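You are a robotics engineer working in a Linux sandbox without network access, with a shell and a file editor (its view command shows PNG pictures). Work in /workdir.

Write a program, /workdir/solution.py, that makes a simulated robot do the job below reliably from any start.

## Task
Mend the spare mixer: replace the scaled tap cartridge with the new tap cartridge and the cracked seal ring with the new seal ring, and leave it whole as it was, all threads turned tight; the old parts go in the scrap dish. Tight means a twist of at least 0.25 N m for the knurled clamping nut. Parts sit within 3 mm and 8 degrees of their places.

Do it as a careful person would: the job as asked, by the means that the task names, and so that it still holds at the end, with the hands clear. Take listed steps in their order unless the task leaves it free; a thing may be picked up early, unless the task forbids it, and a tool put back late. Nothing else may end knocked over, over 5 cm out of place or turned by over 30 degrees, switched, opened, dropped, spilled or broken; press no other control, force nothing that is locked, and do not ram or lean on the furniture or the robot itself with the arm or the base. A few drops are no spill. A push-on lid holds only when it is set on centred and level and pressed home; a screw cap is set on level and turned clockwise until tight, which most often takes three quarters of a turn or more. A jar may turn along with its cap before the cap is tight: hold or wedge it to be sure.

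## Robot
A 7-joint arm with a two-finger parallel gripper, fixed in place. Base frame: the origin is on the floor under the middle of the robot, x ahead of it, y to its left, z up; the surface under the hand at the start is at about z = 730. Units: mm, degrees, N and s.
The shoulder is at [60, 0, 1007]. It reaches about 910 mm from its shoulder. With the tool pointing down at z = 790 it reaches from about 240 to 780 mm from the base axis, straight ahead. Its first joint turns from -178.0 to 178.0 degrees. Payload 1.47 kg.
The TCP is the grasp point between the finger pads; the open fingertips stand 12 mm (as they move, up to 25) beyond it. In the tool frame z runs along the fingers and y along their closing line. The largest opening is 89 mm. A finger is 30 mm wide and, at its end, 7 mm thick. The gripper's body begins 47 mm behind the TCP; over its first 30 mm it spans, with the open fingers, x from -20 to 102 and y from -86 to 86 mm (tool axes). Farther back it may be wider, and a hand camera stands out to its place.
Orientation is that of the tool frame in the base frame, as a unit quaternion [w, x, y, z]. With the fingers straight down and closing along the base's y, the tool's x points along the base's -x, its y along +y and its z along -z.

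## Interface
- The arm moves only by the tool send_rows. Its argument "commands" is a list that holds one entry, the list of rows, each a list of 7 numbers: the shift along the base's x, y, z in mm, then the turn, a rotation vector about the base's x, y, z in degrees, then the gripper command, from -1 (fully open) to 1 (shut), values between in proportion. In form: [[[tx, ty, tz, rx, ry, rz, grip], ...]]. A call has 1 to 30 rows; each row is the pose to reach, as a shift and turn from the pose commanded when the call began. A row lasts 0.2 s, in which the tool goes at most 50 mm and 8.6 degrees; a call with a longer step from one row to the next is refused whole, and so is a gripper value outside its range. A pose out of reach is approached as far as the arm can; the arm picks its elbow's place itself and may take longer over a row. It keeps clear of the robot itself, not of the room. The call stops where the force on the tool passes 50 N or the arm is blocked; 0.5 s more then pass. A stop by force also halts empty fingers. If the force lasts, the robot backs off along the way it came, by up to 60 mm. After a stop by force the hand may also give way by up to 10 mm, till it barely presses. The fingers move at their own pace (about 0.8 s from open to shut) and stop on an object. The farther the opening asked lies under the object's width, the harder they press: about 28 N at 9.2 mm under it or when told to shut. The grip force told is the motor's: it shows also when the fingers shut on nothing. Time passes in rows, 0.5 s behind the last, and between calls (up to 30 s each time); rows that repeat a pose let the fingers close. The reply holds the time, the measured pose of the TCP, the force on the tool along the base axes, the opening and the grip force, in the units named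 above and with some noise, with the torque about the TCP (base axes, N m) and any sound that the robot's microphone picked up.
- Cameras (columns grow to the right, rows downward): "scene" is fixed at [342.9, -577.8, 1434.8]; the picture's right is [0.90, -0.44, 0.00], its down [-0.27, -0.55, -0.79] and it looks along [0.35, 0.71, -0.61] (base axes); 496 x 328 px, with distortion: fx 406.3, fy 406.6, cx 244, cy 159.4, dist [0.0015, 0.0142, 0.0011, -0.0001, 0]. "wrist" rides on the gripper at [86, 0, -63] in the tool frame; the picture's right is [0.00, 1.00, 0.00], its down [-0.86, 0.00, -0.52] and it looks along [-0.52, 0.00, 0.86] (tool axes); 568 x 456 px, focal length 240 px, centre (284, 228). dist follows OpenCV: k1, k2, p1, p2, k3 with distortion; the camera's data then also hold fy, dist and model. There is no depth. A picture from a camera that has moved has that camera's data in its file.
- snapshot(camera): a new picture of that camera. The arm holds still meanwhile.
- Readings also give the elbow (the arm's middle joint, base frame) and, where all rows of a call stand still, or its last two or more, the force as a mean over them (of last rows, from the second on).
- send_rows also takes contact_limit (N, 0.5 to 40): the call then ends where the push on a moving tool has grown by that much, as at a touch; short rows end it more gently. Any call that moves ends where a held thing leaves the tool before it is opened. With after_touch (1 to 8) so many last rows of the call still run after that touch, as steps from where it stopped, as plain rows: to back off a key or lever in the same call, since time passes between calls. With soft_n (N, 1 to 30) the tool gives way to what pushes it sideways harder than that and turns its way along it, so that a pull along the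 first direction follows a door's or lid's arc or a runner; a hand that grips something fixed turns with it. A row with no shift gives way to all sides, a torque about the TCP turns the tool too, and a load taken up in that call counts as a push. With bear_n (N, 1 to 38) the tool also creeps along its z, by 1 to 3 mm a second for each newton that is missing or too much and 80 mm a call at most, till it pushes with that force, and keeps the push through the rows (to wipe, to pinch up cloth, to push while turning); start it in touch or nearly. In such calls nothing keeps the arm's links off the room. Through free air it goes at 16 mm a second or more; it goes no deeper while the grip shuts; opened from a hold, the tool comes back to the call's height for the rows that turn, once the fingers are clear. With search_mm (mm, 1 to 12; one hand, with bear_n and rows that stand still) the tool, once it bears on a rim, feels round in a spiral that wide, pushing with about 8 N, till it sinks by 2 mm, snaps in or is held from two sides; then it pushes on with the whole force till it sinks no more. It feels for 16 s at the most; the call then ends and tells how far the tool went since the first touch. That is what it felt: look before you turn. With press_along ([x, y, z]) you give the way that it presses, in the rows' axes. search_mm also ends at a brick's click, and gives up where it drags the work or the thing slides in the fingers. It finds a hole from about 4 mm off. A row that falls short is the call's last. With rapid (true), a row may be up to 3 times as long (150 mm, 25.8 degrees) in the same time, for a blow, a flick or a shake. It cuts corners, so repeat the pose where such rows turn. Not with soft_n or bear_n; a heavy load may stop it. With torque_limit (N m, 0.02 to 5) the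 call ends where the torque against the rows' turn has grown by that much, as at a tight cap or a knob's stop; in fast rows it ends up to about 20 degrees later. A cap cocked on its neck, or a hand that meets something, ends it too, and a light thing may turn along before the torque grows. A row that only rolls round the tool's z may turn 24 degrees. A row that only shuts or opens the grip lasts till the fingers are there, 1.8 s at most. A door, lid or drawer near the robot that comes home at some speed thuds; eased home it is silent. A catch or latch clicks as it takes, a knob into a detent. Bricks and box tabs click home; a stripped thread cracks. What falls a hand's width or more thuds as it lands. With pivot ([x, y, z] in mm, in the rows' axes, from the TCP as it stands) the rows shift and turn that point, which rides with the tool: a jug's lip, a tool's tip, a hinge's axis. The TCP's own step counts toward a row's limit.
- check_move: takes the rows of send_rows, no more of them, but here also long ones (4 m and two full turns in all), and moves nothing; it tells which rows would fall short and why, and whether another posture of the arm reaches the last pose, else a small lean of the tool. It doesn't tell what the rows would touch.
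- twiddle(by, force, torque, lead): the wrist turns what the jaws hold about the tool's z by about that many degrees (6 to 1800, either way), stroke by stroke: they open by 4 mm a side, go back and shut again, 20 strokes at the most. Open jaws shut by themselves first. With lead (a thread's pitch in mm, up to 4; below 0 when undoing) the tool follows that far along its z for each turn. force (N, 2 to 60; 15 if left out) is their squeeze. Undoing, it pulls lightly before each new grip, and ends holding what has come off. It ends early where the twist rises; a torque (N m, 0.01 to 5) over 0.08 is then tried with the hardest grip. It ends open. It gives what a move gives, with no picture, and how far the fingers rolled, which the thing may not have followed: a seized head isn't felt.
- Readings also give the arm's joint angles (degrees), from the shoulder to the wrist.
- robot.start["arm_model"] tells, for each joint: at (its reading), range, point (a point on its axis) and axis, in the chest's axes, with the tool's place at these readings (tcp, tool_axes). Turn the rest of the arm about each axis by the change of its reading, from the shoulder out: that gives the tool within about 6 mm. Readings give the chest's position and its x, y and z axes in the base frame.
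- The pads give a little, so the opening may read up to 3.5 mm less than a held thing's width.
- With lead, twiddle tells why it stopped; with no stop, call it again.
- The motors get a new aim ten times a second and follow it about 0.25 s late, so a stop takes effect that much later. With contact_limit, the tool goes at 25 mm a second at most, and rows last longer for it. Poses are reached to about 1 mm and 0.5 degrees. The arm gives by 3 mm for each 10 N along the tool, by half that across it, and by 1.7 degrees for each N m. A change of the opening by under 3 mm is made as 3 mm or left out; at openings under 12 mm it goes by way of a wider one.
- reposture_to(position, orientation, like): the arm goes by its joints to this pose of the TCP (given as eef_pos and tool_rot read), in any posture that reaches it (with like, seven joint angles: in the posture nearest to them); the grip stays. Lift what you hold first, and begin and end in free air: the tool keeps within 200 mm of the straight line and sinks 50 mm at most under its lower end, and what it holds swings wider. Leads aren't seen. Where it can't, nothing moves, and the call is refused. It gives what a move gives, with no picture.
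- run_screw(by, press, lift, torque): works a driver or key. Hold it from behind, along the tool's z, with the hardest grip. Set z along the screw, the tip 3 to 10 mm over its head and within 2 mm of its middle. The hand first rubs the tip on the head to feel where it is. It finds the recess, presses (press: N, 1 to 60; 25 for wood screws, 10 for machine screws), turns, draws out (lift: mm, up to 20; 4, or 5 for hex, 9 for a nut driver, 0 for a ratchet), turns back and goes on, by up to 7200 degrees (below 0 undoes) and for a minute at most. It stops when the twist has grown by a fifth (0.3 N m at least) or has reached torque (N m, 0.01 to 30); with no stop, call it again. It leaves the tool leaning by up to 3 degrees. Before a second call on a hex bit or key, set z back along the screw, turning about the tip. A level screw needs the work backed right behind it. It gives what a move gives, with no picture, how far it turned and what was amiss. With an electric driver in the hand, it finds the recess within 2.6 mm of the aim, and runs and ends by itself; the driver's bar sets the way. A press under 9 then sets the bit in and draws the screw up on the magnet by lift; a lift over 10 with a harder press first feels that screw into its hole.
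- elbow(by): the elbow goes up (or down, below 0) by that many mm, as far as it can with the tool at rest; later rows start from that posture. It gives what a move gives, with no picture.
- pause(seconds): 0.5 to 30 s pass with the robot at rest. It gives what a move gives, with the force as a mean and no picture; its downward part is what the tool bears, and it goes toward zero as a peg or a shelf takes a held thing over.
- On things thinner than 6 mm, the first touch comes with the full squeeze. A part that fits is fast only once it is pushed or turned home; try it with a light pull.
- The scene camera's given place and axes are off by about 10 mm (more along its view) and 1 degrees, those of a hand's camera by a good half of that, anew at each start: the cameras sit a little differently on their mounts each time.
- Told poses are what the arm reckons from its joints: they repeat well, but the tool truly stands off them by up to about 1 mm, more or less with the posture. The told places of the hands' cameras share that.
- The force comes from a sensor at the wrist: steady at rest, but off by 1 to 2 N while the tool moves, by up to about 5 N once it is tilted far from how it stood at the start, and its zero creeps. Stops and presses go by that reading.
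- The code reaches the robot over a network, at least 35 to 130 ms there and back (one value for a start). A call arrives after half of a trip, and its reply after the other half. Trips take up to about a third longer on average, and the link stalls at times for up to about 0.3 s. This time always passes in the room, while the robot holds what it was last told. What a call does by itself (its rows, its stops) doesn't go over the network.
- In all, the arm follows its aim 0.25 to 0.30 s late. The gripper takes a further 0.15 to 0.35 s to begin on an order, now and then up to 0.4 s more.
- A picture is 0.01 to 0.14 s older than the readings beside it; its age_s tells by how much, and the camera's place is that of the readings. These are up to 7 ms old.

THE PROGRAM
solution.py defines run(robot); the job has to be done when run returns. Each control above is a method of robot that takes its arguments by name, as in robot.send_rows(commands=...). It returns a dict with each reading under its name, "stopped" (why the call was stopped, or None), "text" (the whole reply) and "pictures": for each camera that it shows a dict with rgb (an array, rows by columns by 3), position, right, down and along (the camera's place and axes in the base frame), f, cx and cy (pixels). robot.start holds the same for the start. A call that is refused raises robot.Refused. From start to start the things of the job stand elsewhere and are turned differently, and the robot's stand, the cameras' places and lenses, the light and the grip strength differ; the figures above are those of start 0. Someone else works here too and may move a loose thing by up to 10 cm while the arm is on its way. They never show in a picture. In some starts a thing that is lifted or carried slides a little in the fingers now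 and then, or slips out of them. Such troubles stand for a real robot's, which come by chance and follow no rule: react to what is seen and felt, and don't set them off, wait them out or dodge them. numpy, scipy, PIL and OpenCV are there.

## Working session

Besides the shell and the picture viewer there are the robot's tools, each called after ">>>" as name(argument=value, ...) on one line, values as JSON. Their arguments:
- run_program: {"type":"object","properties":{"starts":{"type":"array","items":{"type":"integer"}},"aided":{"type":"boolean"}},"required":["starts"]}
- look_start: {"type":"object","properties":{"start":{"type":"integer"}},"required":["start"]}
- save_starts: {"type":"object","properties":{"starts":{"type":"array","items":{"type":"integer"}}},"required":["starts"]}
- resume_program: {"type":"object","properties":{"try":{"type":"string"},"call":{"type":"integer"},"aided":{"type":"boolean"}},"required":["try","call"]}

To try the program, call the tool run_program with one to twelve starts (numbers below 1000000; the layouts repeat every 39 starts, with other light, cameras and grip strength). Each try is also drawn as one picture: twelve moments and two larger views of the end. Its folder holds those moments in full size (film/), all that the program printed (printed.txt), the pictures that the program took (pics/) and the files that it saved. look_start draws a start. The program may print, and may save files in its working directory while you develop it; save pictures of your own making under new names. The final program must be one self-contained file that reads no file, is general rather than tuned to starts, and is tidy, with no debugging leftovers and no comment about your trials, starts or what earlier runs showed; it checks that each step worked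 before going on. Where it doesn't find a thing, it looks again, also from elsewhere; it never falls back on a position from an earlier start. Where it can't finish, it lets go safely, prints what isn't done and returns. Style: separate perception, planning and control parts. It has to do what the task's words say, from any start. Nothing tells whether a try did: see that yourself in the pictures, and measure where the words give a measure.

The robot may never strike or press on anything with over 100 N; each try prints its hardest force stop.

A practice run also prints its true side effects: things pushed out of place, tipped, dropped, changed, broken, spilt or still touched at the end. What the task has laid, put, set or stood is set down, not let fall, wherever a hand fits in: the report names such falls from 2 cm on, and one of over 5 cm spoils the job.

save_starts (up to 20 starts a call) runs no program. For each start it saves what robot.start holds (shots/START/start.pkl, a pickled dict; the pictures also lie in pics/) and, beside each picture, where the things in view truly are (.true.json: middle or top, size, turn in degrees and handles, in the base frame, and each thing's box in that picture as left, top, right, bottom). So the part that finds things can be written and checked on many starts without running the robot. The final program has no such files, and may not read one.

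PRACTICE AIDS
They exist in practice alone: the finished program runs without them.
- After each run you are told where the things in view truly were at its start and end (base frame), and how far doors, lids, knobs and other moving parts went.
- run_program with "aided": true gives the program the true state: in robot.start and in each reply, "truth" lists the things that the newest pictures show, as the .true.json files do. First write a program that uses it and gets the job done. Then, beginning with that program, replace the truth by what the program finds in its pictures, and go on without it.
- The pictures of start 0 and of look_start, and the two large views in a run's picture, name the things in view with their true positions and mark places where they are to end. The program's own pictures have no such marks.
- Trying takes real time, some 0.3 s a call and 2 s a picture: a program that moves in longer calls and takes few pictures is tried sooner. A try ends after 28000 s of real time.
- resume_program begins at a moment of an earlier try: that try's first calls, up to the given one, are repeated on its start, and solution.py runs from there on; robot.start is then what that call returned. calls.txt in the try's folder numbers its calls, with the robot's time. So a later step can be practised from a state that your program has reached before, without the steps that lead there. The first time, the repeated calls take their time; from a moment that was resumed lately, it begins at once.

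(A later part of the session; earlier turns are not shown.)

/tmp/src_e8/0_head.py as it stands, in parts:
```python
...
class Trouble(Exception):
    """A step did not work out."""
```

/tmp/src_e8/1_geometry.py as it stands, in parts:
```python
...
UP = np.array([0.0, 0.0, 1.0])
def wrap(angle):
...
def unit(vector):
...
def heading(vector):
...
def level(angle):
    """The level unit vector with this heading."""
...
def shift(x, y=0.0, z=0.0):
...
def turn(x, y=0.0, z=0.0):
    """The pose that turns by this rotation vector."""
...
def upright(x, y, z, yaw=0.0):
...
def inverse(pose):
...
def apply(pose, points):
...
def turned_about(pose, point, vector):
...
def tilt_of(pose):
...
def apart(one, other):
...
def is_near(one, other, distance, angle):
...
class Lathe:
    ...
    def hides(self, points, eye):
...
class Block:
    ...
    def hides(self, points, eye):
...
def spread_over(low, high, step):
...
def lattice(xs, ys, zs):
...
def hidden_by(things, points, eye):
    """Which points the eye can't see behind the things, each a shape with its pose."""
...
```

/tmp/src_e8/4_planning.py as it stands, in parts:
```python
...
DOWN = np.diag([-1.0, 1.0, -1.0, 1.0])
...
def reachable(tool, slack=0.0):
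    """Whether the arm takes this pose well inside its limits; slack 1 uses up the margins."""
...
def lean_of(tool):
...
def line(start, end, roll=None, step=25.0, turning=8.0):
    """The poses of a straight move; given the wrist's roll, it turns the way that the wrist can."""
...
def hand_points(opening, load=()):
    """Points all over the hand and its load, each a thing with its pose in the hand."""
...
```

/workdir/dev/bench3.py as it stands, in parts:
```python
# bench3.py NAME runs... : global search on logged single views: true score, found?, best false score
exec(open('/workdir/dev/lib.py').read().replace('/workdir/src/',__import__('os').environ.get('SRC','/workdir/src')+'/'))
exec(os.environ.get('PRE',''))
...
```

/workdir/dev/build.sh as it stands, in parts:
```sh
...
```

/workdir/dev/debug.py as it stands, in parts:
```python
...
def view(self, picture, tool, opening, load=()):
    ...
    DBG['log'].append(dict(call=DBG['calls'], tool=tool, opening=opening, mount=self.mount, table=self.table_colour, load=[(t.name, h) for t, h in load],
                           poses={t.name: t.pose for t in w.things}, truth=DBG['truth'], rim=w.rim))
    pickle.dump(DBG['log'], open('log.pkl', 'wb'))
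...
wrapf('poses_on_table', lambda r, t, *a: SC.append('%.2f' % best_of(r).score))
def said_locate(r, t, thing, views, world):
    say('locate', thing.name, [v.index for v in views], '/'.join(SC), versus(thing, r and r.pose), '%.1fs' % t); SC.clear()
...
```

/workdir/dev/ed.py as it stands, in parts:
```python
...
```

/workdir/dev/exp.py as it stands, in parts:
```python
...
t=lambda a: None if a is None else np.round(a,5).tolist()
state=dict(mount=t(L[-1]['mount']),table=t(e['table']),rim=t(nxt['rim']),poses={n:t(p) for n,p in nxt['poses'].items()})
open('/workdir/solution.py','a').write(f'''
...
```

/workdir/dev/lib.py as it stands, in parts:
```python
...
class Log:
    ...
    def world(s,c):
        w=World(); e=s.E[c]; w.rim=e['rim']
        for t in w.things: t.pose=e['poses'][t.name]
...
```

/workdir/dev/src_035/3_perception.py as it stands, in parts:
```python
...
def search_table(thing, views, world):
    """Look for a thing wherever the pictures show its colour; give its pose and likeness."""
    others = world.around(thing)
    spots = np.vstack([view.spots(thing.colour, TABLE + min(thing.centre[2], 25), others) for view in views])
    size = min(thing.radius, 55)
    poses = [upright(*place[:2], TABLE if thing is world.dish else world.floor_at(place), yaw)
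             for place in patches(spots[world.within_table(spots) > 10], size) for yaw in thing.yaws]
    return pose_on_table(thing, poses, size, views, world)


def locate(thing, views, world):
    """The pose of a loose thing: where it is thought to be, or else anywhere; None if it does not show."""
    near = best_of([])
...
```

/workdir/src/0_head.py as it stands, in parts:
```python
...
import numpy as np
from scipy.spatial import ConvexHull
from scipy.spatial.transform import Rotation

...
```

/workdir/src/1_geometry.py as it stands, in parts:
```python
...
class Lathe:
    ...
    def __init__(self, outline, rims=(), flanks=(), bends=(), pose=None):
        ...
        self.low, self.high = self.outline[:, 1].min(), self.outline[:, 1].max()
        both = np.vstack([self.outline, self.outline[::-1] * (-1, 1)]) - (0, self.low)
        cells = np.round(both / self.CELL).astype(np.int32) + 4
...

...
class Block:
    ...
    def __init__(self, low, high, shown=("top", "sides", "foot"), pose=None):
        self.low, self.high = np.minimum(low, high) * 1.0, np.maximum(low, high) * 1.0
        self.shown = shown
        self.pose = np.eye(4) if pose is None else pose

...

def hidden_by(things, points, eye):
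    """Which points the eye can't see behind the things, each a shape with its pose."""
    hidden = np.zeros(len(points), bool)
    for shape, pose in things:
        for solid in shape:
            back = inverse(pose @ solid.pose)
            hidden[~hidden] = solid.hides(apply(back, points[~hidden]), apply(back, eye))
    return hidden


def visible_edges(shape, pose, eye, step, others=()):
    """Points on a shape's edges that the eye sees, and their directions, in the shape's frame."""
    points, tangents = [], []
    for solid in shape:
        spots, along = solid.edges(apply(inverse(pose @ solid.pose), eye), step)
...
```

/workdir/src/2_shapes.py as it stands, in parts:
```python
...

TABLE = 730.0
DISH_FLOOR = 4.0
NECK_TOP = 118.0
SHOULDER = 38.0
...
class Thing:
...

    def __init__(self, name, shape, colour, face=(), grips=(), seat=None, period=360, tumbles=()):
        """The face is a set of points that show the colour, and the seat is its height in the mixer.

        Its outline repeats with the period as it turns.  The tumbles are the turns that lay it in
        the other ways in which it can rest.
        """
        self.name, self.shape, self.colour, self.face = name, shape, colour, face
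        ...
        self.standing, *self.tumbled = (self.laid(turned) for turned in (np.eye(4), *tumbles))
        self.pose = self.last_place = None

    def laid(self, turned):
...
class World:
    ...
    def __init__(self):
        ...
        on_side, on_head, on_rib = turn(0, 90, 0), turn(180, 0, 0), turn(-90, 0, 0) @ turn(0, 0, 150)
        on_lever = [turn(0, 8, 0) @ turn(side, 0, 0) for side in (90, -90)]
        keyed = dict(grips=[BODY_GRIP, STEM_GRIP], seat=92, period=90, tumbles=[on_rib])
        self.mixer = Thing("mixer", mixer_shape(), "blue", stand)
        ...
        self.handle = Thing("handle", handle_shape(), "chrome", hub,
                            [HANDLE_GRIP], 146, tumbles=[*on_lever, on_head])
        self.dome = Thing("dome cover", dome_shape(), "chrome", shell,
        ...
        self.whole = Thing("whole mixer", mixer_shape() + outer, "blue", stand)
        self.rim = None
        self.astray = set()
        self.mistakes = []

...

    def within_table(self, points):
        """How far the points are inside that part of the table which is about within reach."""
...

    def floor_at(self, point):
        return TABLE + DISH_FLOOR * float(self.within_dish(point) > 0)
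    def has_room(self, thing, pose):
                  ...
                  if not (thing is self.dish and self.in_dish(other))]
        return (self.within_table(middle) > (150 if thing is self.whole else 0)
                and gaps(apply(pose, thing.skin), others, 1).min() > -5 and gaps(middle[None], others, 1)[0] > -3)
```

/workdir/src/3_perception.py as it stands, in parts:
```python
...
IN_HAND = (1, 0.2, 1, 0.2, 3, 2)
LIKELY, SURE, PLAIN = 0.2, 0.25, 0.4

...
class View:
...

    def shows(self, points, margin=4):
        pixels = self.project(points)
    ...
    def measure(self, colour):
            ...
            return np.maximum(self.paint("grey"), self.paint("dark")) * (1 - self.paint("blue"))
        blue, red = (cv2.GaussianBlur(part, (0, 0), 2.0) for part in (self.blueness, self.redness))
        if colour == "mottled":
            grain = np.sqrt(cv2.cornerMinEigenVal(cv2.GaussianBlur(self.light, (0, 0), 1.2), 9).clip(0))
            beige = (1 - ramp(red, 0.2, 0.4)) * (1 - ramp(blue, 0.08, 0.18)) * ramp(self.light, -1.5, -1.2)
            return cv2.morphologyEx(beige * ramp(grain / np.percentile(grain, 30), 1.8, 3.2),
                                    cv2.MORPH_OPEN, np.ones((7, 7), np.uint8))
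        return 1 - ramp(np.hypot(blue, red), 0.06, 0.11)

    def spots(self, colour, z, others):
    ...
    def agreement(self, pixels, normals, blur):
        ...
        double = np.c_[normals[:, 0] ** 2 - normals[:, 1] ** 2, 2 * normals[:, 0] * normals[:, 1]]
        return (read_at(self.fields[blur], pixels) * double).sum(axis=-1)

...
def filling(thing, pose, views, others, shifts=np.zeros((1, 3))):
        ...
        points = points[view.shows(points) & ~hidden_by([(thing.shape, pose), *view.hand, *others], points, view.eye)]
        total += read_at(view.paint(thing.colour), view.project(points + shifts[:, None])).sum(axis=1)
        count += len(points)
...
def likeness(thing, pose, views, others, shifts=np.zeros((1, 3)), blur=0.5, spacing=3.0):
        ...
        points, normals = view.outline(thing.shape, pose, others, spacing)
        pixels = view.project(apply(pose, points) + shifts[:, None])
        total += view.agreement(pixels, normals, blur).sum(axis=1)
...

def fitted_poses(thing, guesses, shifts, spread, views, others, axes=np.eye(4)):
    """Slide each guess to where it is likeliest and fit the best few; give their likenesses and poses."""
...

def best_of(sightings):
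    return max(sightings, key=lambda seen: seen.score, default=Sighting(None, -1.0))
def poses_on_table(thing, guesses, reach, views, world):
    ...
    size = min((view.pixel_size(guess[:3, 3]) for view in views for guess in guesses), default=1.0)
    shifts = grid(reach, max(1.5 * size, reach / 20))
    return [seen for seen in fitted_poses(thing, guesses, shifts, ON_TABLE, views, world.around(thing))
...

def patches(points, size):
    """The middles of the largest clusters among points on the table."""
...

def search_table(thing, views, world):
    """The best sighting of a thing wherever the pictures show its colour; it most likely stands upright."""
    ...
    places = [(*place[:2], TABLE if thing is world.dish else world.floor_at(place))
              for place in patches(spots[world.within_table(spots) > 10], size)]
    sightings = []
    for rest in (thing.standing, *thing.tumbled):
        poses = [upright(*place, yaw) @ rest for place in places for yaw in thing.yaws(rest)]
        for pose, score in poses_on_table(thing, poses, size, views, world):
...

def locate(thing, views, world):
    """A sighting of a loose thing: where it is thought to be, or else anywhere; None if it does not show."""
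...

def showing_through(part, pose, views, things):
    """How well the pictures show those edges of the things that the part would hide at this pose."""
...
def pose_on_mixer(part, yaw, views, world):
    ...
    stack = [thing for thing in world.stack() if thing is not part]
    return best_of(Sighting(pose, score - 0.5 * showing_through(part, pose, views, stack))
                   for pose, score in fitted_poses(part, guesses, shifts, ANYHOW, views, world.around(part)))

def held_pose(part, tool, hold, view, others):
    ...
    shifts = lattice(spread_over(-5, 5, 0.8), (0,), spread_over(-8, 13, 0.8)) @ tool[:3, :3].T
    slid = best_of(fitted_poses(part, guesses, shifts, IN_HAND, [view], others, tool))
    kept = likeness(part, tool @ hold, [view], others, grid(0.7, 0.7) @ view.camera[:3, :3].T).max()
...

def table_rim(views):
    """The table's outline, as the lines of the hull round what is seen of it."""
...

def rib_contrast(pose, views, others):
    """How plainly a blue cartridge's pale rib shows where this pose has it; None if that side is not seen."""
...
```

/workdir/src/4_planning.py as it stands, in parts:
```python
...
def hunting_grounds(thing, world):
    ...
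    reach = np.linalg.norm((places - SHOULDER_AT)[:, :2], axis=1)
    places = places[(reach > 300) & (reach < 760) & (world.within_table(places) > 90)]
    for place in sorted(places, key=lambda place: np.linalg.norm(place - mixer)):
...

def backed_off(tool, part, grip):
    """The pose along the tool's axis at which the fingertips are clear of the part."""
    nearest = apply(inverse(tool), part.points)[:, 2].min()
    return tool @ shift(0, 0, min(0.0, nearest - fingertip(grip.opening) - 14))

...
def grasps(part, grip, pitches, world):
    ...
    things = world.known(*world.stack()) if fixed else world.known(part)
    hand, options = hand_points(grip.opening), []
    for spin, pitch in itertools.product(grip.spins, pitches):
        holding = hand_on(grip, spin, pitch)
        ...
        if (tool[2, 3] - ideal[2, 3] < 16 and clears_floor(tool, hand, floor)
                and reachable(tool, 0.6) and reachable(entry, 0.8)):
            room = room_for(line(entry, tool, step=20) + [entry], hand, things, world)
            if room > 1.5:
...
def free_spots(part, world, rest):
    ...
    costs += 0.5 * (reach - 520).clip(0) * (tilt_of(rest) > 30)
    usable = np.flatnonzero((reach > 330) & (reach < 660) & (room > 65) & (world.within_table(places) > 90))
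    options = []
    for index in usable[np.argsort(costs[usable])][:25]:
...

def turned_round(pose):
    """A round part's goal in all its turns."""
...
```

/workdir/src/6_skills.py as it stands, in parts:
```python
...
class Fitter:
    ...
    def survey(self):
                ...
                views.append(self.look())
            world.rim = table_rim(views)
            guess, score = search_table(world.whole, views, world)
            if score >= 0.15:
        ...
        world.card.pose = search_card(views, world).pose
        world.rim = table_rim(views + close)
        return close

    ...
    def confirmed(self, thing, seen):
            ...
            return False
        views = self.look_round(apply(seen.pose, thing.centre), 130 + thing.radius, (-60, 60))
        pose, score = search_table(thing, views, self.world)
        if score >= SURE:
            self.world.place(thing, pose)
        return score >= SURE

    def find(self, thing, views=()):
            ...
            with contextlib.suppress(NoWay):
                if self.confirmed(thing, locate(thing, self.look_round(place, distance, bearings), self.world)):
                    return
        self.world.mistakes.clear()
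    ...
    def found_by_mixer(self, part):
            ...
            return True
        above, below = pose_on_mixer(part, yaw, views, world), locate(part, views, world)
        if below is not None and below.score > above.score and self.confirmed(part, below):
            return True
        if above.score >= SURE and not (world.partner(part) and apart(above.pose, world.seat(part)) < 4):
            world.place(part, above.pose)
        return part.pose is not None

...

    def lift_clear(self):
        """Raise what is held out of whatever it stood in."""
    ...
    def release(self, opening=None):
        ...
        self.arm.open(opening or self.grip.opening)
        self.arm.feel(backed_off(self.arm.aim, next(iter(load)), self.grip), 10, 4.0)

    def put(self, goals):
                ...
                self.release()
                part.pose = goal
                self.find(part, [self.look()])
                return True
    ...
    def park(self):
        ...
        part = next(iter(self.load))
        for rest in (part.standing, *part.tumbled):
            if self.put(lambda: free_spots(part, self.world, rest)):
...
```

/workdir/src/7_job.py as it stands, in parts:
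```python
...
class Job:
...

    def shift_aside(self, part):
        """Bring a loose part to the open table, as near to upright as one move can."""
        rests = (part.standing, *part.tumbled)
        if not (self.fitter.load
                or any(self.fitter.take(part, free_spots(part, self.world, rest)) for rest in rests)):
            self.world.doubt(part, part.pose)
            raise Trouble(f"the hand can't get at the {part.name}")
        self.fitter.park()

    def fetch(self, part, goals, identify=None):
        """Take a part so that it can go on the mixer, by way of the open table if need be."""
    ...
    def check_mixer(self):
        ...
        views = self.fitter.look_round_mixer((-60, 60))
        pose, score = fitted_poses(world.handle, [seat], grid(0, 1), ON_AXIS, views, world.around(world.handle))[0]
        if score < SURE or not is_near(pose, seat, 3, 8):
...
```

View /workdir/tmp/m.png

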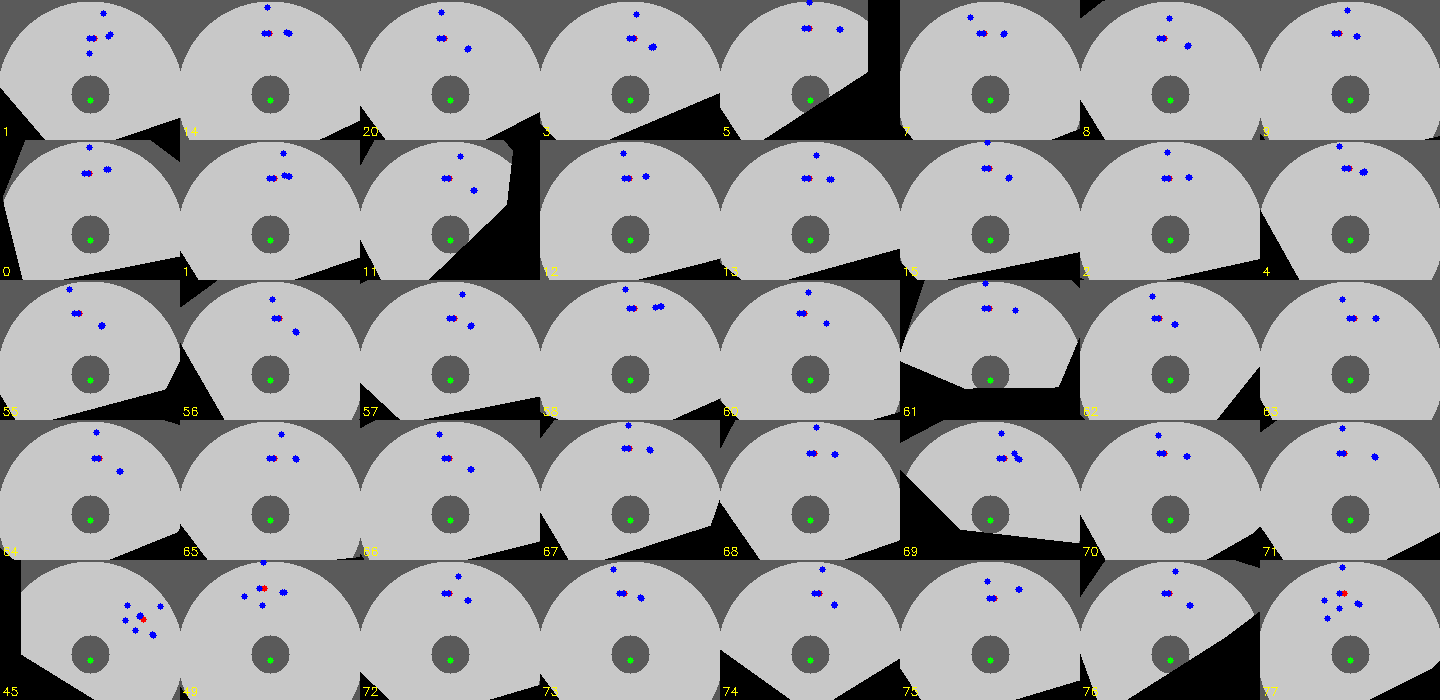

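```bash
cd /workdir && cat > /tmp/v7.py <<'E'
exec(open('/workdir/dev/lib.py').read())
ims=[]
for r in ('043_start45','043_start49','038_start1','039_start11','040_start61','041_start69','042_start76','040_start58'):
    L=Log(r); cs=list(L.E); w=L.world(cs[-1])
    xs,ys=np.meshgrid(np.arange(1300,-300,-5.),np.arange(800,-900,-5.),indexing='ij'); P=np.stack([xs,ys,0*xs+730],-1)
    im=np.zeros(xs.shape+(3,),np.uint8)
    for c in cs[:7][::-1]:
        v=L.view(c,w); ok=v.shows(P)&~hidden_by(v.hand,P.reshape(-1,3),v.eye).reshape(xs.shape)
        im[ok]=read_at(bright(v.rgb),v.project(P))[ok]
    cv2.circle(im,(160,260),3,(0,255,0),-1); m=w.mixer.pose[:3,3]; cv2.circle(im,(int((800-m[1])/5),int((1300-m[0])/5)),80,(0,0,255),1); cv2.circle(im,(160,248),66,(255,0,0),1)
    cv2.putText(im,r,(2,315),0,0.4,(0,255,255),1); ims.append(im)
sheet(ims,4)
E
python3 /tmp/v7.py
```

```text
(no output)
```

View /workdir/tmp/m.png

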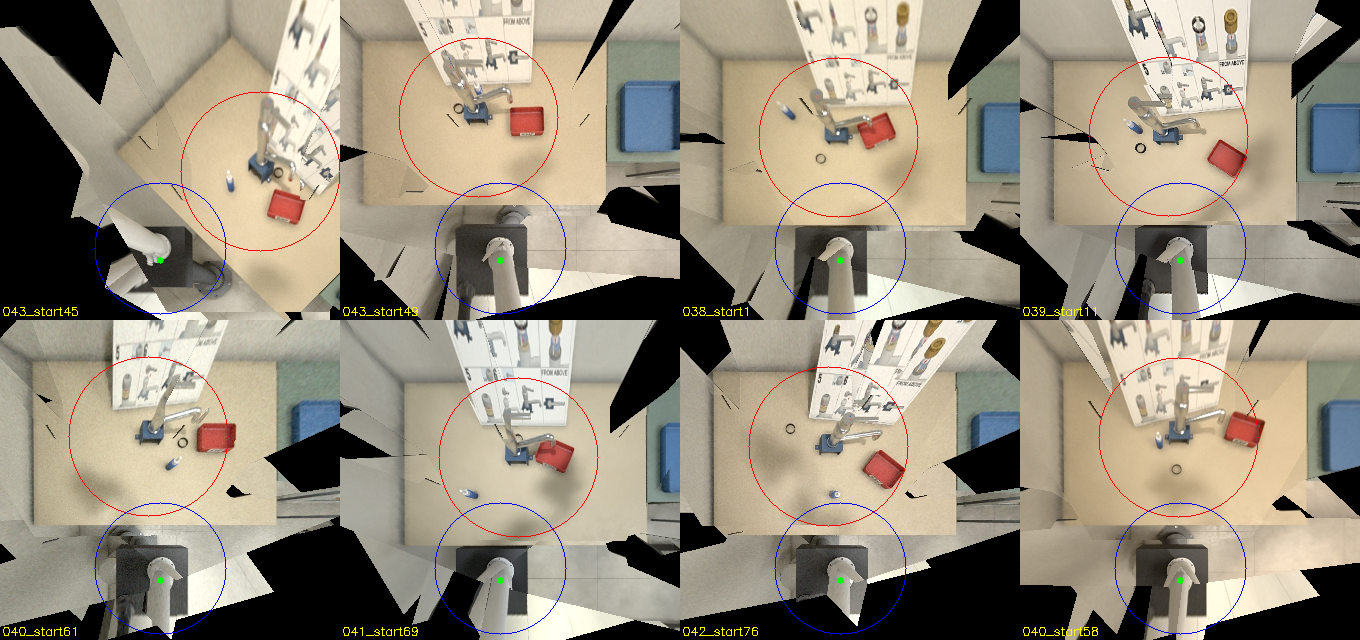

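```bash
cd /workdir && cat > /tmp/e11.py <<'E'
exec(open('/workdir/dev/ed.py').read())
sub(0,'from scipy.spatial import ConvexHull\n','')
# work area
sub(2,'        self.rim = None\n','')
between(2,'    def within_table(self, points):','    def floor_at','''    def within_area(self, points):
        """How far the points are inside the work area: round the mixer, and about within reach."""
        reach = np.linalg.norm((points - SHOULDER_AT)[..., :2], axis=-1)
        inside = np.minimum(930 - reach, 2 * (reach - 215))
        if self.mixer.pose is None:
            return inside
        return np.minimum(inside, WORK_RADIUS - np.linalg.norm((points - self.mixer.pose[:3, 3])[..., :2], axis=-1))

''')
sub(2,'TABLE = 730.0\n','TABLE = 730.0\nWORK_RADIUS = 540.0\n')
sub(2,'self.within_table(middle) > (150 if thing is self.whole else 0)','self.within_area(middle) > (150 if thing is self.whole else 0)')
sub(3,'world.within_table(spots)','world.within_area(spots)')
between(3,'def table_rim(views):','def rib_contrast','')
sub(3,'''        if colour == "mottled":
            grain = np.sqrt(cv2.cornerMinEigenVal(cv2.GaussianBlur(self.light, (0, 0), 1.2), 9).clip(0))
            beige = (1 - ramp(red, 0.2, 0.4)) * (1 - ramp(blue, 0.08, 0.18)) * ramp(self.light, -1.5, -1.2)
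            return cv2.morphologyEx(beige * ramp(grain / np.percentile(grain, 30), 1.8, 3.2),
                                    cv2.MORPH_OPEN, np.ones((7, 7), np.uint8))
        return 1 - ramp(np.hypot(blue, red), 0.06, 0.11)
''','''        grain = np.sqrt(cv2.cornerMinEigenVal(cv2.GaussianBlur(self.light, (0, 0), 1.2), 9).clip(0))
        beige = (1 - ramp(red, 0.2, 0.4)) * (1 - ramp(blue, 0.08, 0.18)) * ramp(self.light, -1.5, -1.2)
        return cv2.morphologyEx(beige * ramp(grain / np.percentile(grain, 30), 1.8, 3.2),
                                cv2.MORPH_OPEN, np.ones((7, 7), np.uint8))
''')
sub(3,'''        blue, red = (cv2.GaussianBlur(part, (0, 0), 2.0) for part in (self.blueness, self.redness))
''','''        return self.mottling()

    def mottling(self):
        """Limescale has about the table's colour, but it is blotchy."""
        blue, red = (cv2.GaussianBlur(part, (0, 0), 2.0) for part in (self.blueness, self.redness))
''')
sub(4,'(reach > 300) & (reach < 760) & (world.within_table(places) > 90)','(reach > 300) & (reach < 760) & (world.within_area(places) > 90)')
sub(4,'(world.within_table(places) > 90))\n    options = []','(world.within_area(places) > 180))\n    options = []')
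sub(6,'            world.rim = table_rim(views)\n','')
sub(6,'        world.rim = table_rim(views + close)\n','')
# finer yaw
sub(3,'LIKELY, SURE, PLAIN = 0.2, 0.25, 0.4','HINT, LIKELY, SURE, PLAIN = 0.14, 0.19, 0.25, 0.4')
between(3,'def fitted_poses(','def best_of','''def likeliest(thing, guesses, shifts, views, others):
    """The best few of the guesses, each slid to where it is likeliest."""
    slid = []
    for guess in guesses:
        scores = likeness(thing, guess, views, others, shifts, 1.2, max(4.0, thing.radius / 20))
        slid.append(Sighting(shift(shifts[scores.argmax()]) @ guess, scores.max()))
    return [seen.pose for seen in sorted(slid, key=lambda seen: -seen.score)[:5]]


def fitted(thing, guesses, spread, views, others, axes=np.eye(4)):
    """The sightings that come of fitting each guess; the spread counts along the given axes."""
    poses = [fit(thing.shape, guess, views, spread, others, shift(apply(guess, thing.centre) - axes[:3, 3]) @ axes)[0]
             for guess in guesses]
    return [Sighting(pose, likeness(thing, pose, views, others)[0]) for pose in poses]


''')
between(3,'''    shifts = grid(reach, max(1.5 * size, reach / 20))''','def patches','''    others = world.around(thing)
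    guesses = likeliest(thing, guesses, grid(reach, max(1.5 * size, reach / 20)), views, others)
    if thing.grips and not thing.round:
        guesses = [likeliest(thing, [turned_about(guess, guess[:3, 3], (0, 0, yaw)) for yaw in range(-9, 10, 3)],
                             grid(6 * size, size), views, others)[0] for guess in guesses]
    return [seen for seen in fitted(thing, guesses, ON_TABLE, views, others)
            if thing is world.card or world.has_room(thing, seen.pose)]


''')
sub(3,'''    return best_of(Sighting(pose, score - 0.5 * showing_through(part, pose, views, stack))
                   for pose, score in fitted_poses(part, guesses, shifts, ANYHOW, views, world.around(part)))''','''    others = world.around(part)
    sightings = fitted(part, likeliest(part, guesses, shifts, views, others), ANYHOW, views, others)
    return best_of(Sighting(pose, score - 0.5 * showing_through(part, pose, views, stack)) for pose, score in sightings)''')
sub(3,'best_of(fitted_poses(part, guesses, shifts, IN_HAND, [view], others, tool))','best_of(fitted(part, likeliest(part, guesses, shifts, [view], others), IN_HAND, [view], others, tool))')
sub(7,'fitted_poses(world.handle, [seat], grid(0, 1), ON_AXIS, views, world.around(world.handle))[0]','fitted(world.handle, [seat], ON_AXIS, views, world.around(world.handle))[0]')
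# search
sub(3,'def search_table(thing, views, world):','def search_table(thing, views, world, anyhow=True):')
sub(3,'''    for rest in (thing.standing, *thing.tumbled):
        poses''','''    for rest in (thing.standing, *(thing.tumbled if anyhow else ())):
        poses''')
between(3,'def locate(thing, views, world):','def showing_through','''def locate(thing, views, world, least=SURE):
    """A sighting of a loose thing where it is thought to be, or else elsewhere with at least this score."""
    near = best_of([])
    if thing.pose is not None and not world.on_mixer(thing):
        guesses = [turned_about(thing.pose, thing.middle, (0, 0, yaw))
                   for yaw in thing.yaws(thing.pose) if abs(yaw) <= 40]
        near = best_of(poses_on_table(thing, guesses, 8, views, world))
    if near.score < PLAIN:
        far = search_table(thing, views, world, near.score < 0.3 or tilt_of(near.pose) > 30)
        if far.score >= max(least, near.score + 0.08):
            return far
    return near if near.score >= min(least, LIKELY) else None


''')
sub(6,'''        if score >= SURE:
            self.world.place(thing, pose)
        return score >= SURE
''','''        if score >= LIKELY:
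            self.world.place(thing, pose)
        else:
            self.world.mistakes.append((thing, seen.pose))
        return score >= LIKELY
''')
sub(6,'''                if self.confirmed(thing, locate(thing, self.look_round(place, distance, bearings), self.world)):
''','''                views = self.look_round(place, distance, bearings)
                if self.confirmed(thing, locate(thing, views, self.world, HINT)):
''')
sub(6,'''        if above.score >= SURE and not (world.partner(part) and apart(above.pose, world.seat(part)) < 4):
            world.place(part, above.pose)
        return part.pose is not None''','''        if world.partner(part):
            there = above.score >= SURE and apart(above.pose, world.seat(part)) >= 4
        else:
            there = above.score >= HINT
        if there:
            world.place(part, above.pose)
        return there''')
sub(6,'above, below = pose_on_mixer(part, yaw, views, world), locate(part, views, world)','above, below = pose_on_mixer(part, yaw, views, world), locate(part, views, world, HINT)')
E
python3 /tmp/e11.py && sed -i 's/, rim=w.rim))/))/' dev/debug.py && sed -i "s/ w.rim=e\['rim'\]//; s/^    w.rim=np.array.*$//" dev/lib.py && sed -i "s/,rim=t(nxt\['rim'\])//; /job.world.rim/d" dev/exp.py && sed -i 's/def said_locate(r, t, thing, views, world):/def said_locate(r, t, thing, views, world, *a):/' dev/debug.py && grep -n "rim\b\|within_table\|fitted_poses" src/* dev/{lib,debug,fake,plan,plan2,plan3,exp,bench,bench2,bench3}.py | cut -c1-150
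cat > dev/bench4.py <<'E'
# bench4.py NAME runs... : global search on pairs of logged close views: true score (negative: missed), best false score
exec(open('/workdir/dev/lib.py').read())
name=sys.argv[1]; rng=np.random.default_rng(0); groups={}
for d in [d for r in sys.argv[2:] for d in sorted(glob.glob(f'/workdir/runs/{r}*'))]:
    L=Log(os.path.basename(d))
    for c in list(L.E)[5:]:
        e=L.E[c]; tr=e['truth'].get(NAMES[name])
        if not tr or tr['centre'][2]>775 or e['load'] or 5<tr['tilt']%90<85: continue
        C=np.array(tr['centre'],float); cam=e['tool']@L.final; loc=apply(inverse(cam),C)
        if np.linalg.norm(loc)>float(os.environ.get('D',300)) or (np.abs(loc[:2])>loc[2]*np.array((0.8,0.5))).any(): continue
        groups.setdefault((d,round(tr['tilt']/90)*90,round(C[0]/4),round(C[1]/4)),{}).setdefault(round(heading(cam[:3,3]-C)/30),(L,c,C))
N=int(os.environ.get('N',6)); t0=time.time()
for k in (0,90,180):
    pairs=[(g[a],g[b]) for key,g in groups.items() if key[1]==k for a in g for b in g if a<b and abs(wrap(30*(a-b)))>=60]; rows=[]
    for i in rng.permutation(len(pairs))[:N]:
        (L,c,C),(_,c2,_)=pairs[i]; w=L.world(max(c,c2)); vs=[L.view(c,w),L.view(c2,w)]; t=[x for x in w.things if x.name==name][0]; t.pose=None
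        p,s=search_table(t,vs,w); ok=p is not None and np.linalg.norm(apply(p,t.centre)-C)<4 and abs(tilt_of(p)-k)<20
        old=w.has_room; w.has_room=lambda th,po: old(th,po) and np.linalg.norm(apply(po,t.centre)-C)>t.radius+15
        q,f=search_table(t,vs,w); rows.append((s if ok else -s,f,vs[0].name+','+str(c2)))
    if rows: print(name,k,'true',np.sort([r[0] for r in rows]),'false',np.sort([r[1] for r in rows]).clip(0),[r[2] for r in sorted(rows)[:2]],'%.0fs'%(time.time()-t0),flush=True)
E
(python3 dev/bench4.py "scaled cartridge" 044 037 036 040 > tmp/b1.txt 2>&1 &  N=4 python3 dev/bench4.py "handle" 044 037 036 040 > tmp/b2.txt 2>&1; wait); tail -n 5 tmp/b1.txt tmp/b2.txt
```

```text
src/5_control.py:106:        """Bear down on a rim and feel round for the hole."""
dev/plan3.py:11:        if gaps(apply(p,part.skin),w.known(part),5).min()>2 and w.within_table(p[:3,3])>80 and apply(inverse(w.card.pose),p[:3,3])[0]<
==> tmp/b1.txt <==
scaled cartridge 0 true [-0.19 -0.14  0.27  0.29  0.33  0.34] false [0.   0.   0.14 0.14 0.14 0.19] ['037_start6:195,310', '044_start4:131,332'] 151s
scaled cartridge 90 true [0.19 0.2  0.23 0.24 0.25 0.26] false [0.   0.   0.   0.03 0.04 0.08] ['044_start0:726,729', '044_start0:726,1020'] 273s

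==> tmp/b2.txt <==
handle 0 true [-0.29  0.33  0.37  0.39] false [0.   0.03 0.19 0.29] ['040_start61:29,215', '040_start61:237,241'] 238s
handle 90 true [-0.15 -0.15  0.18  0.26] false [0.04 0.06 0.13 0.13] ['044_start8:31,33', '044_start8:48,33'] 434s
```

```bash
cd /workdir && cat > /tmp/e12.py <<'E'
exec(open('/workdir/dev/ed.py').read())
sub(3,'''    return [seen for seen in fitted(thing, guesses, ON_TABLE, views, others)
            if thing is world.card or world.has_room(thing, seen.pose)]''','''    return [Sighting(pose, score * FAINTNESS.get(thing.colour, 1.0))
            for pose, score in fitted(thing, guesses, ON_TABLE, views, others)
            if thing is world.card or world.has_room(thing, pose)]''')
sub(3,'HINT, LIKELY, SURE, PLAIN = 0.14, 0.19, 0.25, 0.4\n','HINT, LIKELY, SURE, PLAIN = 0.14, 0.2, 0.25, 0.4\nFAINTNESS = {"chrome": 1.35, "mottled": 1.35}\n')
sub(6,'130 + thing.radius, (-60, 60))','130 + thing.radius, (-100, 0, 100))')
sub(3,'''    def shows(self, points''','''    def project_shifted(self, points, shifts):
        """The pixels of the points, once for each of the shifts."""
        local, moves = ((rows @ self.camera[:3, :3]).T.astype(np.float32) for rows in (points - self.eye, shifts))
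        x, y, depth = local[:, None, :] + moves[:, :, None]
        scale = np.float32(self.focal) / np.maximum(depth, 1)
        return np.stack([x * scale + float(self.centre[0]), y * scale + float(self.centre[1])], axis=-1)

    def shows(self, points''')
sub(3,'view.project(points + shifts[:, None])','view.project_shifted(points, shifts)',0)
sub(3,'view.project(apply(pose, points) + shifts[:, None])','view.project_shifted(apply(pose, points), shifts)')
sub(3,'''        return (read_at(self.fields[blur], pixels) * double).sum(axis=-1)''','''        values = read_at(self.fields[blur], pixels)
        return values[..., 0] * double[:, 0] + values[..., 1] * double[:, 1]''')
E
python3 /tmp/e12.py; cat > /tmp/p1.py <<'E'
exec(open('/workdir/dev/lib.py').read())
import cProfile,pstats
L=Log('044_start8'); w=L.world(48); vs=[L.view(c,w) for c in (45,48,33)]; t=w.handle; t.pose=None
pr=cProfile.Profile(); pr.enable(); p,s=search_table(t,vs,w); pr.disable(); print(s,apply(p,t.centre),tilt_of(p),vs[0].truth['tap handle']['centre'])
pstats.Stats(pr).sort_stats('tottime').print_stats(9)
E
python3 /tmp/p1.py | cut -c1-140 | grep -v '^$'
```

```text
0.22234915194337632 [419.83  45.29 746.4 ] 89.99999999999108 [421.0, 44.0, 747.0]
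         19462655 function calls (19462649 primitive calls) in 32.212 seconds
   Ordered by: internal time
   List reduced from 233 to 9 due to restriction <9>
   ncalls  tottime  percall  cumtime  percall filename:lineno(function)
     7296    4.928    0.001    5.353    0.001 /workdir/src/3_perception.py:70(project_shifted)
   321948    3.413    0.000    5.894    0.000 /workdir/src/1_geometry.py:210(crossing)
   122553    3.349    0.000    9.522    0.000 /workdir/src/1_geometry.py:122(hides)
   844964    2.595    0.000    2.595    0.000 {method 'reduce' of 'numpy.ufunc' objects}
   709611    1.955    0.000    2.098    0.000 /workdir/src/1_geometry.py:52(apply)
     7674    1.801    0.000   19.014    0.002 /workdir/src/1_geometry.py:219(hidden_by)
     8616    1.720    0.000    1.720    0.000 {remap}
   343657    1.255    0.000    1.894    0.000 /workdir/src/1_geometry.py:45(inverse)
```

```bash
cd /workdir && cat > /tmp/e13.py <<'E'
exec(open('/workdir/dev/ed.py').read())
between(1,'def hidden_by(things, points, eye):','def visible_edges','''def hidden_by(things, points, eye):
    """Which points the eye can't see behind the things, each a shape with its pose."""
    hidden = np.zeros(len(points), bool)
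    solids = [(solid, pose @ solid.pose) for shape, pose in things for solid in shape]
    if solids:
        middles = np.array([pose @ solid.middle for solid, pose in solids])[:, :3] - eye
        misses = (middles ** 2).sum(axis=1) - (unit(points - eye) @ middles.T) ** 2
        for index in np.flatnonzero((misses < [solid.reach ** 2 for solid, _ in solids]).any(axis=0)):
            solid, back = solids[index][0], inverse(solids[index][1])
            hidden[~hidden] = solid.hides(apply(back, points[~hidden]), apply(back, eye))
    return hidden


''')
sub(1,'''        both = np.vstack([self.outline''','''        self.middle = np.array([0, 0, (self.low + self.high) / 2, 1])
        self.reach = np.hypot(self.radius, (self.high - self.low) / 2)
        both = np.vstack([self.outline''')
sub(1,'''        self.shown = shown
''','''        self.middle, self.reach = np.r_[(self.low + self.high) / 2, 1], np.linalg.norm(self.high - self.low) / 2
        self.shown = shown
''')
E
python3 /tmp/e13.py;python3 /tmp/p1.py | cut -c1-140 | grep -v '^$' | head -2; cat dev/fake.py dev/plan3.py
```

```text
0.22234915194337632 [419.83  45.29 746.4 ] 89.99999999999108 [421.0, 44.0, 747.0]
         9529992 function calls (9529986 primitive calls) in 19.067 seconds
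# kinematic stand-in for the robot: runs the real skills on beliefs
exec(open('/workdir/dev/lib.py').read())
class FakeArm(Arm):
    def __init__(s,tool,f): s.tool=s.aim=tool; s.width=89; s.grip=-1; s.stopped=s.text=''; s.sounds=[]; s.f=f; s.force=np.zeros(3); s.wanted=None; s.low=99
    @property
    def roll(s): return posture(s.tool).roll
    def raise_elbow(s): pass
    def pause(s): pass
    def open(s,w): s.width=w if w else s.wanted
    def move(s,poses,**o):
        for p in poses:
            if 'contact_limit' in o and s.f.load:
                t,h=next(iter(s.f.load.items()))
                if lowest(p@h,t.skin)<s.f.world.floor_at(p[:3,3])-0.5 and p[2,3]<s.tool[2,3]: return False
            s.tool=s.aim=p
        return True
class FakeFitter(Fitter):
    def __init__(s,w):
        s.world=w; s.load={}; s.grip=None; s.arm=FakeArm(high_lookout(0,0),s); s.log=[]
    def look(s): return None
    def find(s,thing,views=()): s.world.place(thing,thing.pose)
    def check_hold(s,v): pass
    def find_rib(s,c): pass
    def grasp(s,part,grip,tool):
        s.arm.wanted=grip.width; s.log.append('l%.0f'%lean_of(tool)); Fitter.grasp(s,part,grip,tool)
    def release(s,opening=None):
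        t,h=next(iter(s.load.items())); p=s.arm.tool@h
        s.log[-1]+='>%.0f t%.0f (%.0f,%.0f)'%(lean_of(s.arm.tool),tilt_of(p),*p[:2,3]); Fitter.release(s,opening)
def fake_job(w):
    j=Job.__new__(Job); j.fitter=FakeFitter(w); j.arm=j.fitter.arm; j.world=w; return j
exec(open('/workdir/dev/fake.py').read())
rng=np.random.default_rng(int(sys.argv[1])); good=0
for n in range(int(sys.argv[2])):
    s=rng.integers(39); w=layout(s)
    for p in (w.handle,w.dome,w.nut):
        p.pose=None; p.pose=free_spots(p,w,p.standing)[0][1]
    w.old_cartridge.pose=w.dish.pose@shift(30,0,4); w.old_ring.pose=w.dish.pose@shift(-30,0,4)
    part=getattr(w,rng.choice(sys.argv[3:])); rests=[part.standing]*int(os.environ.get('UPR',0))+part.tumbled; rest=rests[rng.integers(len(rests))]; part.pose=None
    while True:
        p=upright(*(w.mixer.pose[:2,3]+rng.normal(0,130,2)),TABLE,rng.uniform(-180,180))@rest
        if gaps(apply(p,part.skin),w.known(part),5).min()>2 and w.within_table(p[:3,3])>80 and apply(inverse(w.card.pose),p[:3,3])[0]<0: break
    part.pose=p; t=time.time(); o=f'{s:2d} {part.name} {p[:2,3].round()} t{tilt_of(p):.0f}@{wrap(heading(p[:3,2])-heading(p[:3,3])):.0f} gap {gaps(part.points,w.known(part),99).min():.0f} r{np.linalg.norm((p[:3,3]-SHOULDER_AT)[:2]):.0f}:'
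    j=fake_job(w); goals=turned_round(w.seat(part)) if part is w.nut else [(0.0,w.seat(part))]
    try: j.fetch(part,goals); r='OK'; good+=1
    except Trouble as e: r='FAIL '+str(e)
    if r!='OK' or not os.environ.get('QUIET'): print(o,' | '.join(j.fitter.log),r,'%.0fs'%(time.time()-t),flush=True)
print(good,'of',sys.argv[2])
```

```bash
cd /workdir && cat > /tmp/e14.py <<'E'
exec(open('/workdir/dev/ed.py').read())
sub(2,'seat=None, period=360, tumbles=()):','seat=None, period=360, tumbles=(), poised=()):')
sub(2,'''        the other ways in which it can rest.
''','''        the other ways in which it can rest.  It is put down in those on its way to standing, unless
        it has to be poised in some other way, from which it rolls on.
''')
sub(2,'''        self.pose = self.last_place = None
''','''        self.poised = [self.laid(turned) for turned in poised]
        self.rests = [self.standing, *(self.poised or self.tumbled)]
        self.pose = self.last_place = None
''')
sub(2,'''        on_lever = [turn(0, 8, 0) @ turn(side, 0, 0) for side in (90, -90)]
''','''        on_lever, lever_up = ([turn(0, dip, 0) @ turn(side, 0, 0) for side in (90, -90)] for dip in (8, -60))
''')
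sub(2,'tumbles=[*on_lever, on_head])','tumbles=[*on_lever, on_head], poised=lever_up)')
sub(6,'for rest in (part.standing, *part.tumbled):','for rest in part.rests:')
sub(7,'for rest in (part.standing, *part.tumbled):','for rest in part.rests:')
between(7,'    def shift_aside(self, part):','    def fetch(','''    def shift_aside(self, part):
        """Bring a loose part to the open table, as near to upright as one move can."""
        fitter = self.fitter
        if fitter.load or any(fitter.take(part, free_spots(part, self.world, rest)) for rest in part.rests):
            fitter.park()
        else:
            fitter.shove(part)

''')
sub(6,'''                part.pose = goal
''','''                part.pose = None if part.poised and tilt_of(goal) > 30 else goal
''')
sub(4,'''def backed_off(tool, part, grip):
    """The pose along the tool's axis at which the fingertips are clear of the part."""
    nearest = apply(inverse(tool), part.points)[:, 2].min()
    return tool @ shift(0, 0, min(0.0, nearest - fingertip(grip.opening) - 14))''','''def backed_off(tool, part, opening):
    """The pose along the tool's axis at which the fingertips are clear of the part."""
    nearest = apply(inverse(tool), part.points)[:, 2].min()
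    return tool @ shift(0, 0, min(0.0, nearest - fingertip(opening) - 14))''')
sub(4,'backed_off(tool, part, grip)','backed_off(tool, part, grip.opening)',0)
sub(6,'backed_off(tool, part, grip)','backed_off(tool, part, grip.opening)',0)
sub(6,'next(iter(load)), self.grip), 10, 4.0)','next(iter(load)), self.grip.opening), 10, 4.0)')
sub(4,'''    hand, options = hand_points(grip.opening), []
    for spin, pitch in itertools.product(grip.spins, pitches):''','''    hand, closing, options = hand_points(grip.opening), hand_points(grip.width + 3), []
    for spin, pitch in itertools.product(grip.spins, pitches):''')
sub(4,'''                and reachable(tool, 0.6) and reachable(entry, 0.8)):''','''                and reachable(tool, 0.6) and reachable(entry, 0.8)
                and (grip.aside or gaps(apply(tool, closing), [part], 1).min() > 0)):''')
sub(4,'''def turned_round(pose):''','''def stroke(part, height, direction, length, world):
    """How shut fingers best push a part so far in a direction, with their tips at a height over the floor.

    Gives the tool's poses: to come in, behind the part, and at the end; or None.
    """
    hand, tips = hand_points(0), lattice((-15, 0, 15), (-7, 7), (fingertip(0),))
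    point, ahead, options = apply(part.pose, (0, 0, part.grips[0].pinch)), level(direction), []
    for yaw, lean in itertools.product(SIDES, [0 * UP, *(30 * level(direction + side) for side in SIDES)]):
        tool = turn(lean) @ turn(0, 0, direction + yaw) @ DOWN
        tool = shift(point - apply(tool, (0, 0, fingertip(0)))) @ tool
        tool = shift(0, 0, world.floor_at(point) + height - lowest(tool, tips)) @ tool
        while gaps(apply(tool, hand), [part], 9).min() < 6:
            tool = shift(-2 * ahead) @ tool
        entry, end = backed_off(tool, part, 0), shift((6 + length) * ahead) @ tool
        tools = [entry, *line(entry, tool, step=20), *line(tool, end, step=15)]
        room = room_for(tools, hand, world.known(part), world)
        if room > 1.5 and all(reachable(pose, 0.7) for pose in tools):
            cost = strain(tool, room) + 10 * (yaw % 180 == 0) + 2 * gaps(apply(tool, tips), [part], 50).min()
            options.append((cost, len(options), (entry, tool, end)))
    return min(options)[2] if options else None


def shoving(part, world):
    """A stroke for a part that the fingers can't take: it tips the handle off its side, or moves a part into the open."""
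    things, points = world.known(part), part.points[::2] + 6 * UP * world.in_dish(part)

    def rooms(direction, length):
        return [gaps(points + way * level(direction), things, 50).min() for way in spread_over(0, length, 8)]
    moves = []
    if part is world.handle and 60 < tilt_of(part.pose) < 120 and min(rooms(heading(-part.pose[:3, 2]), 50)[1:]) > 1:
        moves.append((-np.inf, 34, heading(-part.pose[:3, 2]), 28))
    for direction, length in itertools.product(range(0, 360, 15), (25, 50, 90)):
        room, end = rooms(direction, length), part.middle + length * level(direction)
        if min(room) > min(room[0], 2) - 2:
            awkward = max(0.0, abs(np.linalg.norm((end - SHOULDER_AT)[:2]) - 460) - 120)
            cost = 0.1 * length + 0.3 * awkward - room[-1] - 0.3 * gaps(end[None] + 90 * UP, things, 100)[0]
            moves.append((cost, 3, direction, length))
    return next(filter(None, (stroke(part, *move[1:], world) for move in sorted(moves))), None)


def turned_round(pose):''')
sub(6,'''    def lift_clear(self):''','''    def shove(self, part):
        """Push a loose part that can't be taken as it lies."""
        arm, world, planned = self.arm, self.world, part.pose
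        plan = shoving(part, world)
        if plan is None:
            world.doubt(part, planned)
            raise Trouble(f"the hand can't get at the {part.name}")
        arm.shut()
        self.go(low_lookout(plan[0], self.hand(), world.known()))
        self.find(part, [self.look()])
        if is_near(planned, part.pose, 6, 12):
            entry, start, end = (shift((part.pose - planned)[:3, 3]) @ tool for tool in plan)
            self.go(entry)
            if arm.feel(start, 4, 3.0):
                arm.feel(end, 8, 3.0)
            way = shift((arm.tool - start)[:3, 3] * (1, 1, 0))
            arm.feel(shift(-6 * unit((end - start)[:3, 3])) @ way @ entry, 10, 4.0)
            world.doubt(part, way @ part.pose)
            self.go(low_lookout(arm.aim, self.hand(), world.known()))
            part.pose = None
            self.find(part, [self.look()])

    def lift_clear(self):''')
E
python3 /tmp/e14.py; sed -i 's/within_table(p\[:3,3\])>80/within_area(p[:3,3])>130/' dev/plan3.py; python3 - <<'E'
s=open('/workdir/dev/fake.py').read()
s=s.replace("    def find(s,thing,views=()): s.world.place(thing,thing.pose)\n","""    def find(s,thing,views=()):
        p=thing.pose
        if p is None:
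            p=s.last; 
            if thing is s.world.handle and 60<tilt_of(p)<120:
                if s.topple: p=upright(*(p[:3,3]-25*p[:3,2])[:2],TABLE,heading(p[:3,0]))
                elif p[2,0]>0.3:
                    r=thing.tumbled[0 if p[2,1]>0 else 1]; p=upright(*apply(p,(0,0,12.7))[:2],TABLE,heading(p[:3,0]))@r
        s.world.place(thing,p)
    def shove(s,part):
        plan=shoving(part,s.world); s.arm.wanted=0; s.topple=False
        if plan:
            v=(plan[2]-plan[1])[:3,3]; s.last=shift(v-6*unit(v))@part.pose; s.topple=plan[1][2,3]>TABLE+48; s.log.append('%s l%.0f %.0f'%('tip' if s.topple else 'push',lean_of(plan[1]),np.linalg.norm(v)))
        Fitter.shove(s,part); s.topple=False
""")
s=s.replace("p=s.arm.tool@h\n","p=s.last=s.arm.tool@h; s.topple=False\n")
open('/workdir/dev/fake.py','w').write(s)
E
(timeout 500 python3 dev/plan3.py 1 14 handle > tmp/b1.txt 2>&1 & QUIET=1 UPR=1 timeout 500 python3 dev/plan3.py 2 40 dome nut new_cartridge > tmp/b2.txt 2>&1; wait); cut -c1-220 tmp/b1.txt tmp/b2.txt
```

```text
18 handle [688.  68.] t90@-86 gap 4 r632: push l30 31 | push l0 31 | push l0 31 | push l0 31 | push l0 31 | push l0 31 | push l0 31 FAIL the handle can't be taken as it should 21s
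33 handle [736. -39.] t180@17 gap 10 r677: push l0 31 | push l0 31 FAIL the hand can't get at the handle 59s
 4 handle [600.  25.] t90@-2 gap 49 r541: tip l30 34 | push l30 96 | l0 OK 6s
 2 handle [382.  37.] t90@-176 gap 78 r324: tip l0 34 | l0 OK 1s
28 handle [734. 343.] t90@-71 gap 40 r756: tip l30 34 | l15>15 t0 (565,108) | l0 OK 1s
17 handle [ 629. -202.] t180@-39 gap 27 r604: push l30 31 FAIL the hand can't get at the handle 43s
31 handle [793. 145.] t90@149 gap 13 r747: push l30 56 | push l0 31 | push l30 31 | push l0 31 | push l0 31 | push l0 31 | push l0 31 FAIL the handle can't be taken as it should 18s
21 handle [600. 222.] t180@18 gap 26 r584: l30>60 t90 (472,97) | tip l30 34 | l0 OK 3s
26 handle [471.  33.] t180@163 gap 35 r412: l60>30 t90 (472,46) | tip l30 34 | l0 OK 3s
27 handle [ 703. -150.] t90@-24 gap 55 r660: tip l0 34 | l15>15 t0 (465,7) | l0 OK 2s
 1 handle [433. -13.] t90@149 gap 13 r374: tip l0 34 | l0 OK 1s
10 handle [829. 128.] t90@83 gap 6 r780:  FAIL the hand can't get at the handle 6s
24 handle [521. 129.] t90@-56 gap 31 r478: push l30 31 | tip l30 34 | l0 OK 3s
 3 handle [418. 236.] t180@153 gap 32 r429: l30>60 t90 (446,72) | tip l30 34 | l0 OK 3s
9 of 14
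17 clamping nut [ 614. -138.] t180@-35 gap 3 r571:  FAIL the hand can't get at the clamping nut 27s
37 dome cover [710. -57.] t0@5 gap 29 r652: push l0 31 FAIL the hand can't get at the dome cover 55s
19 new cartridge [ 750. -143.] t0@11 gap 21 r705:  FAIL the hand can't get at the new cartridge 52s
37 of 40
```

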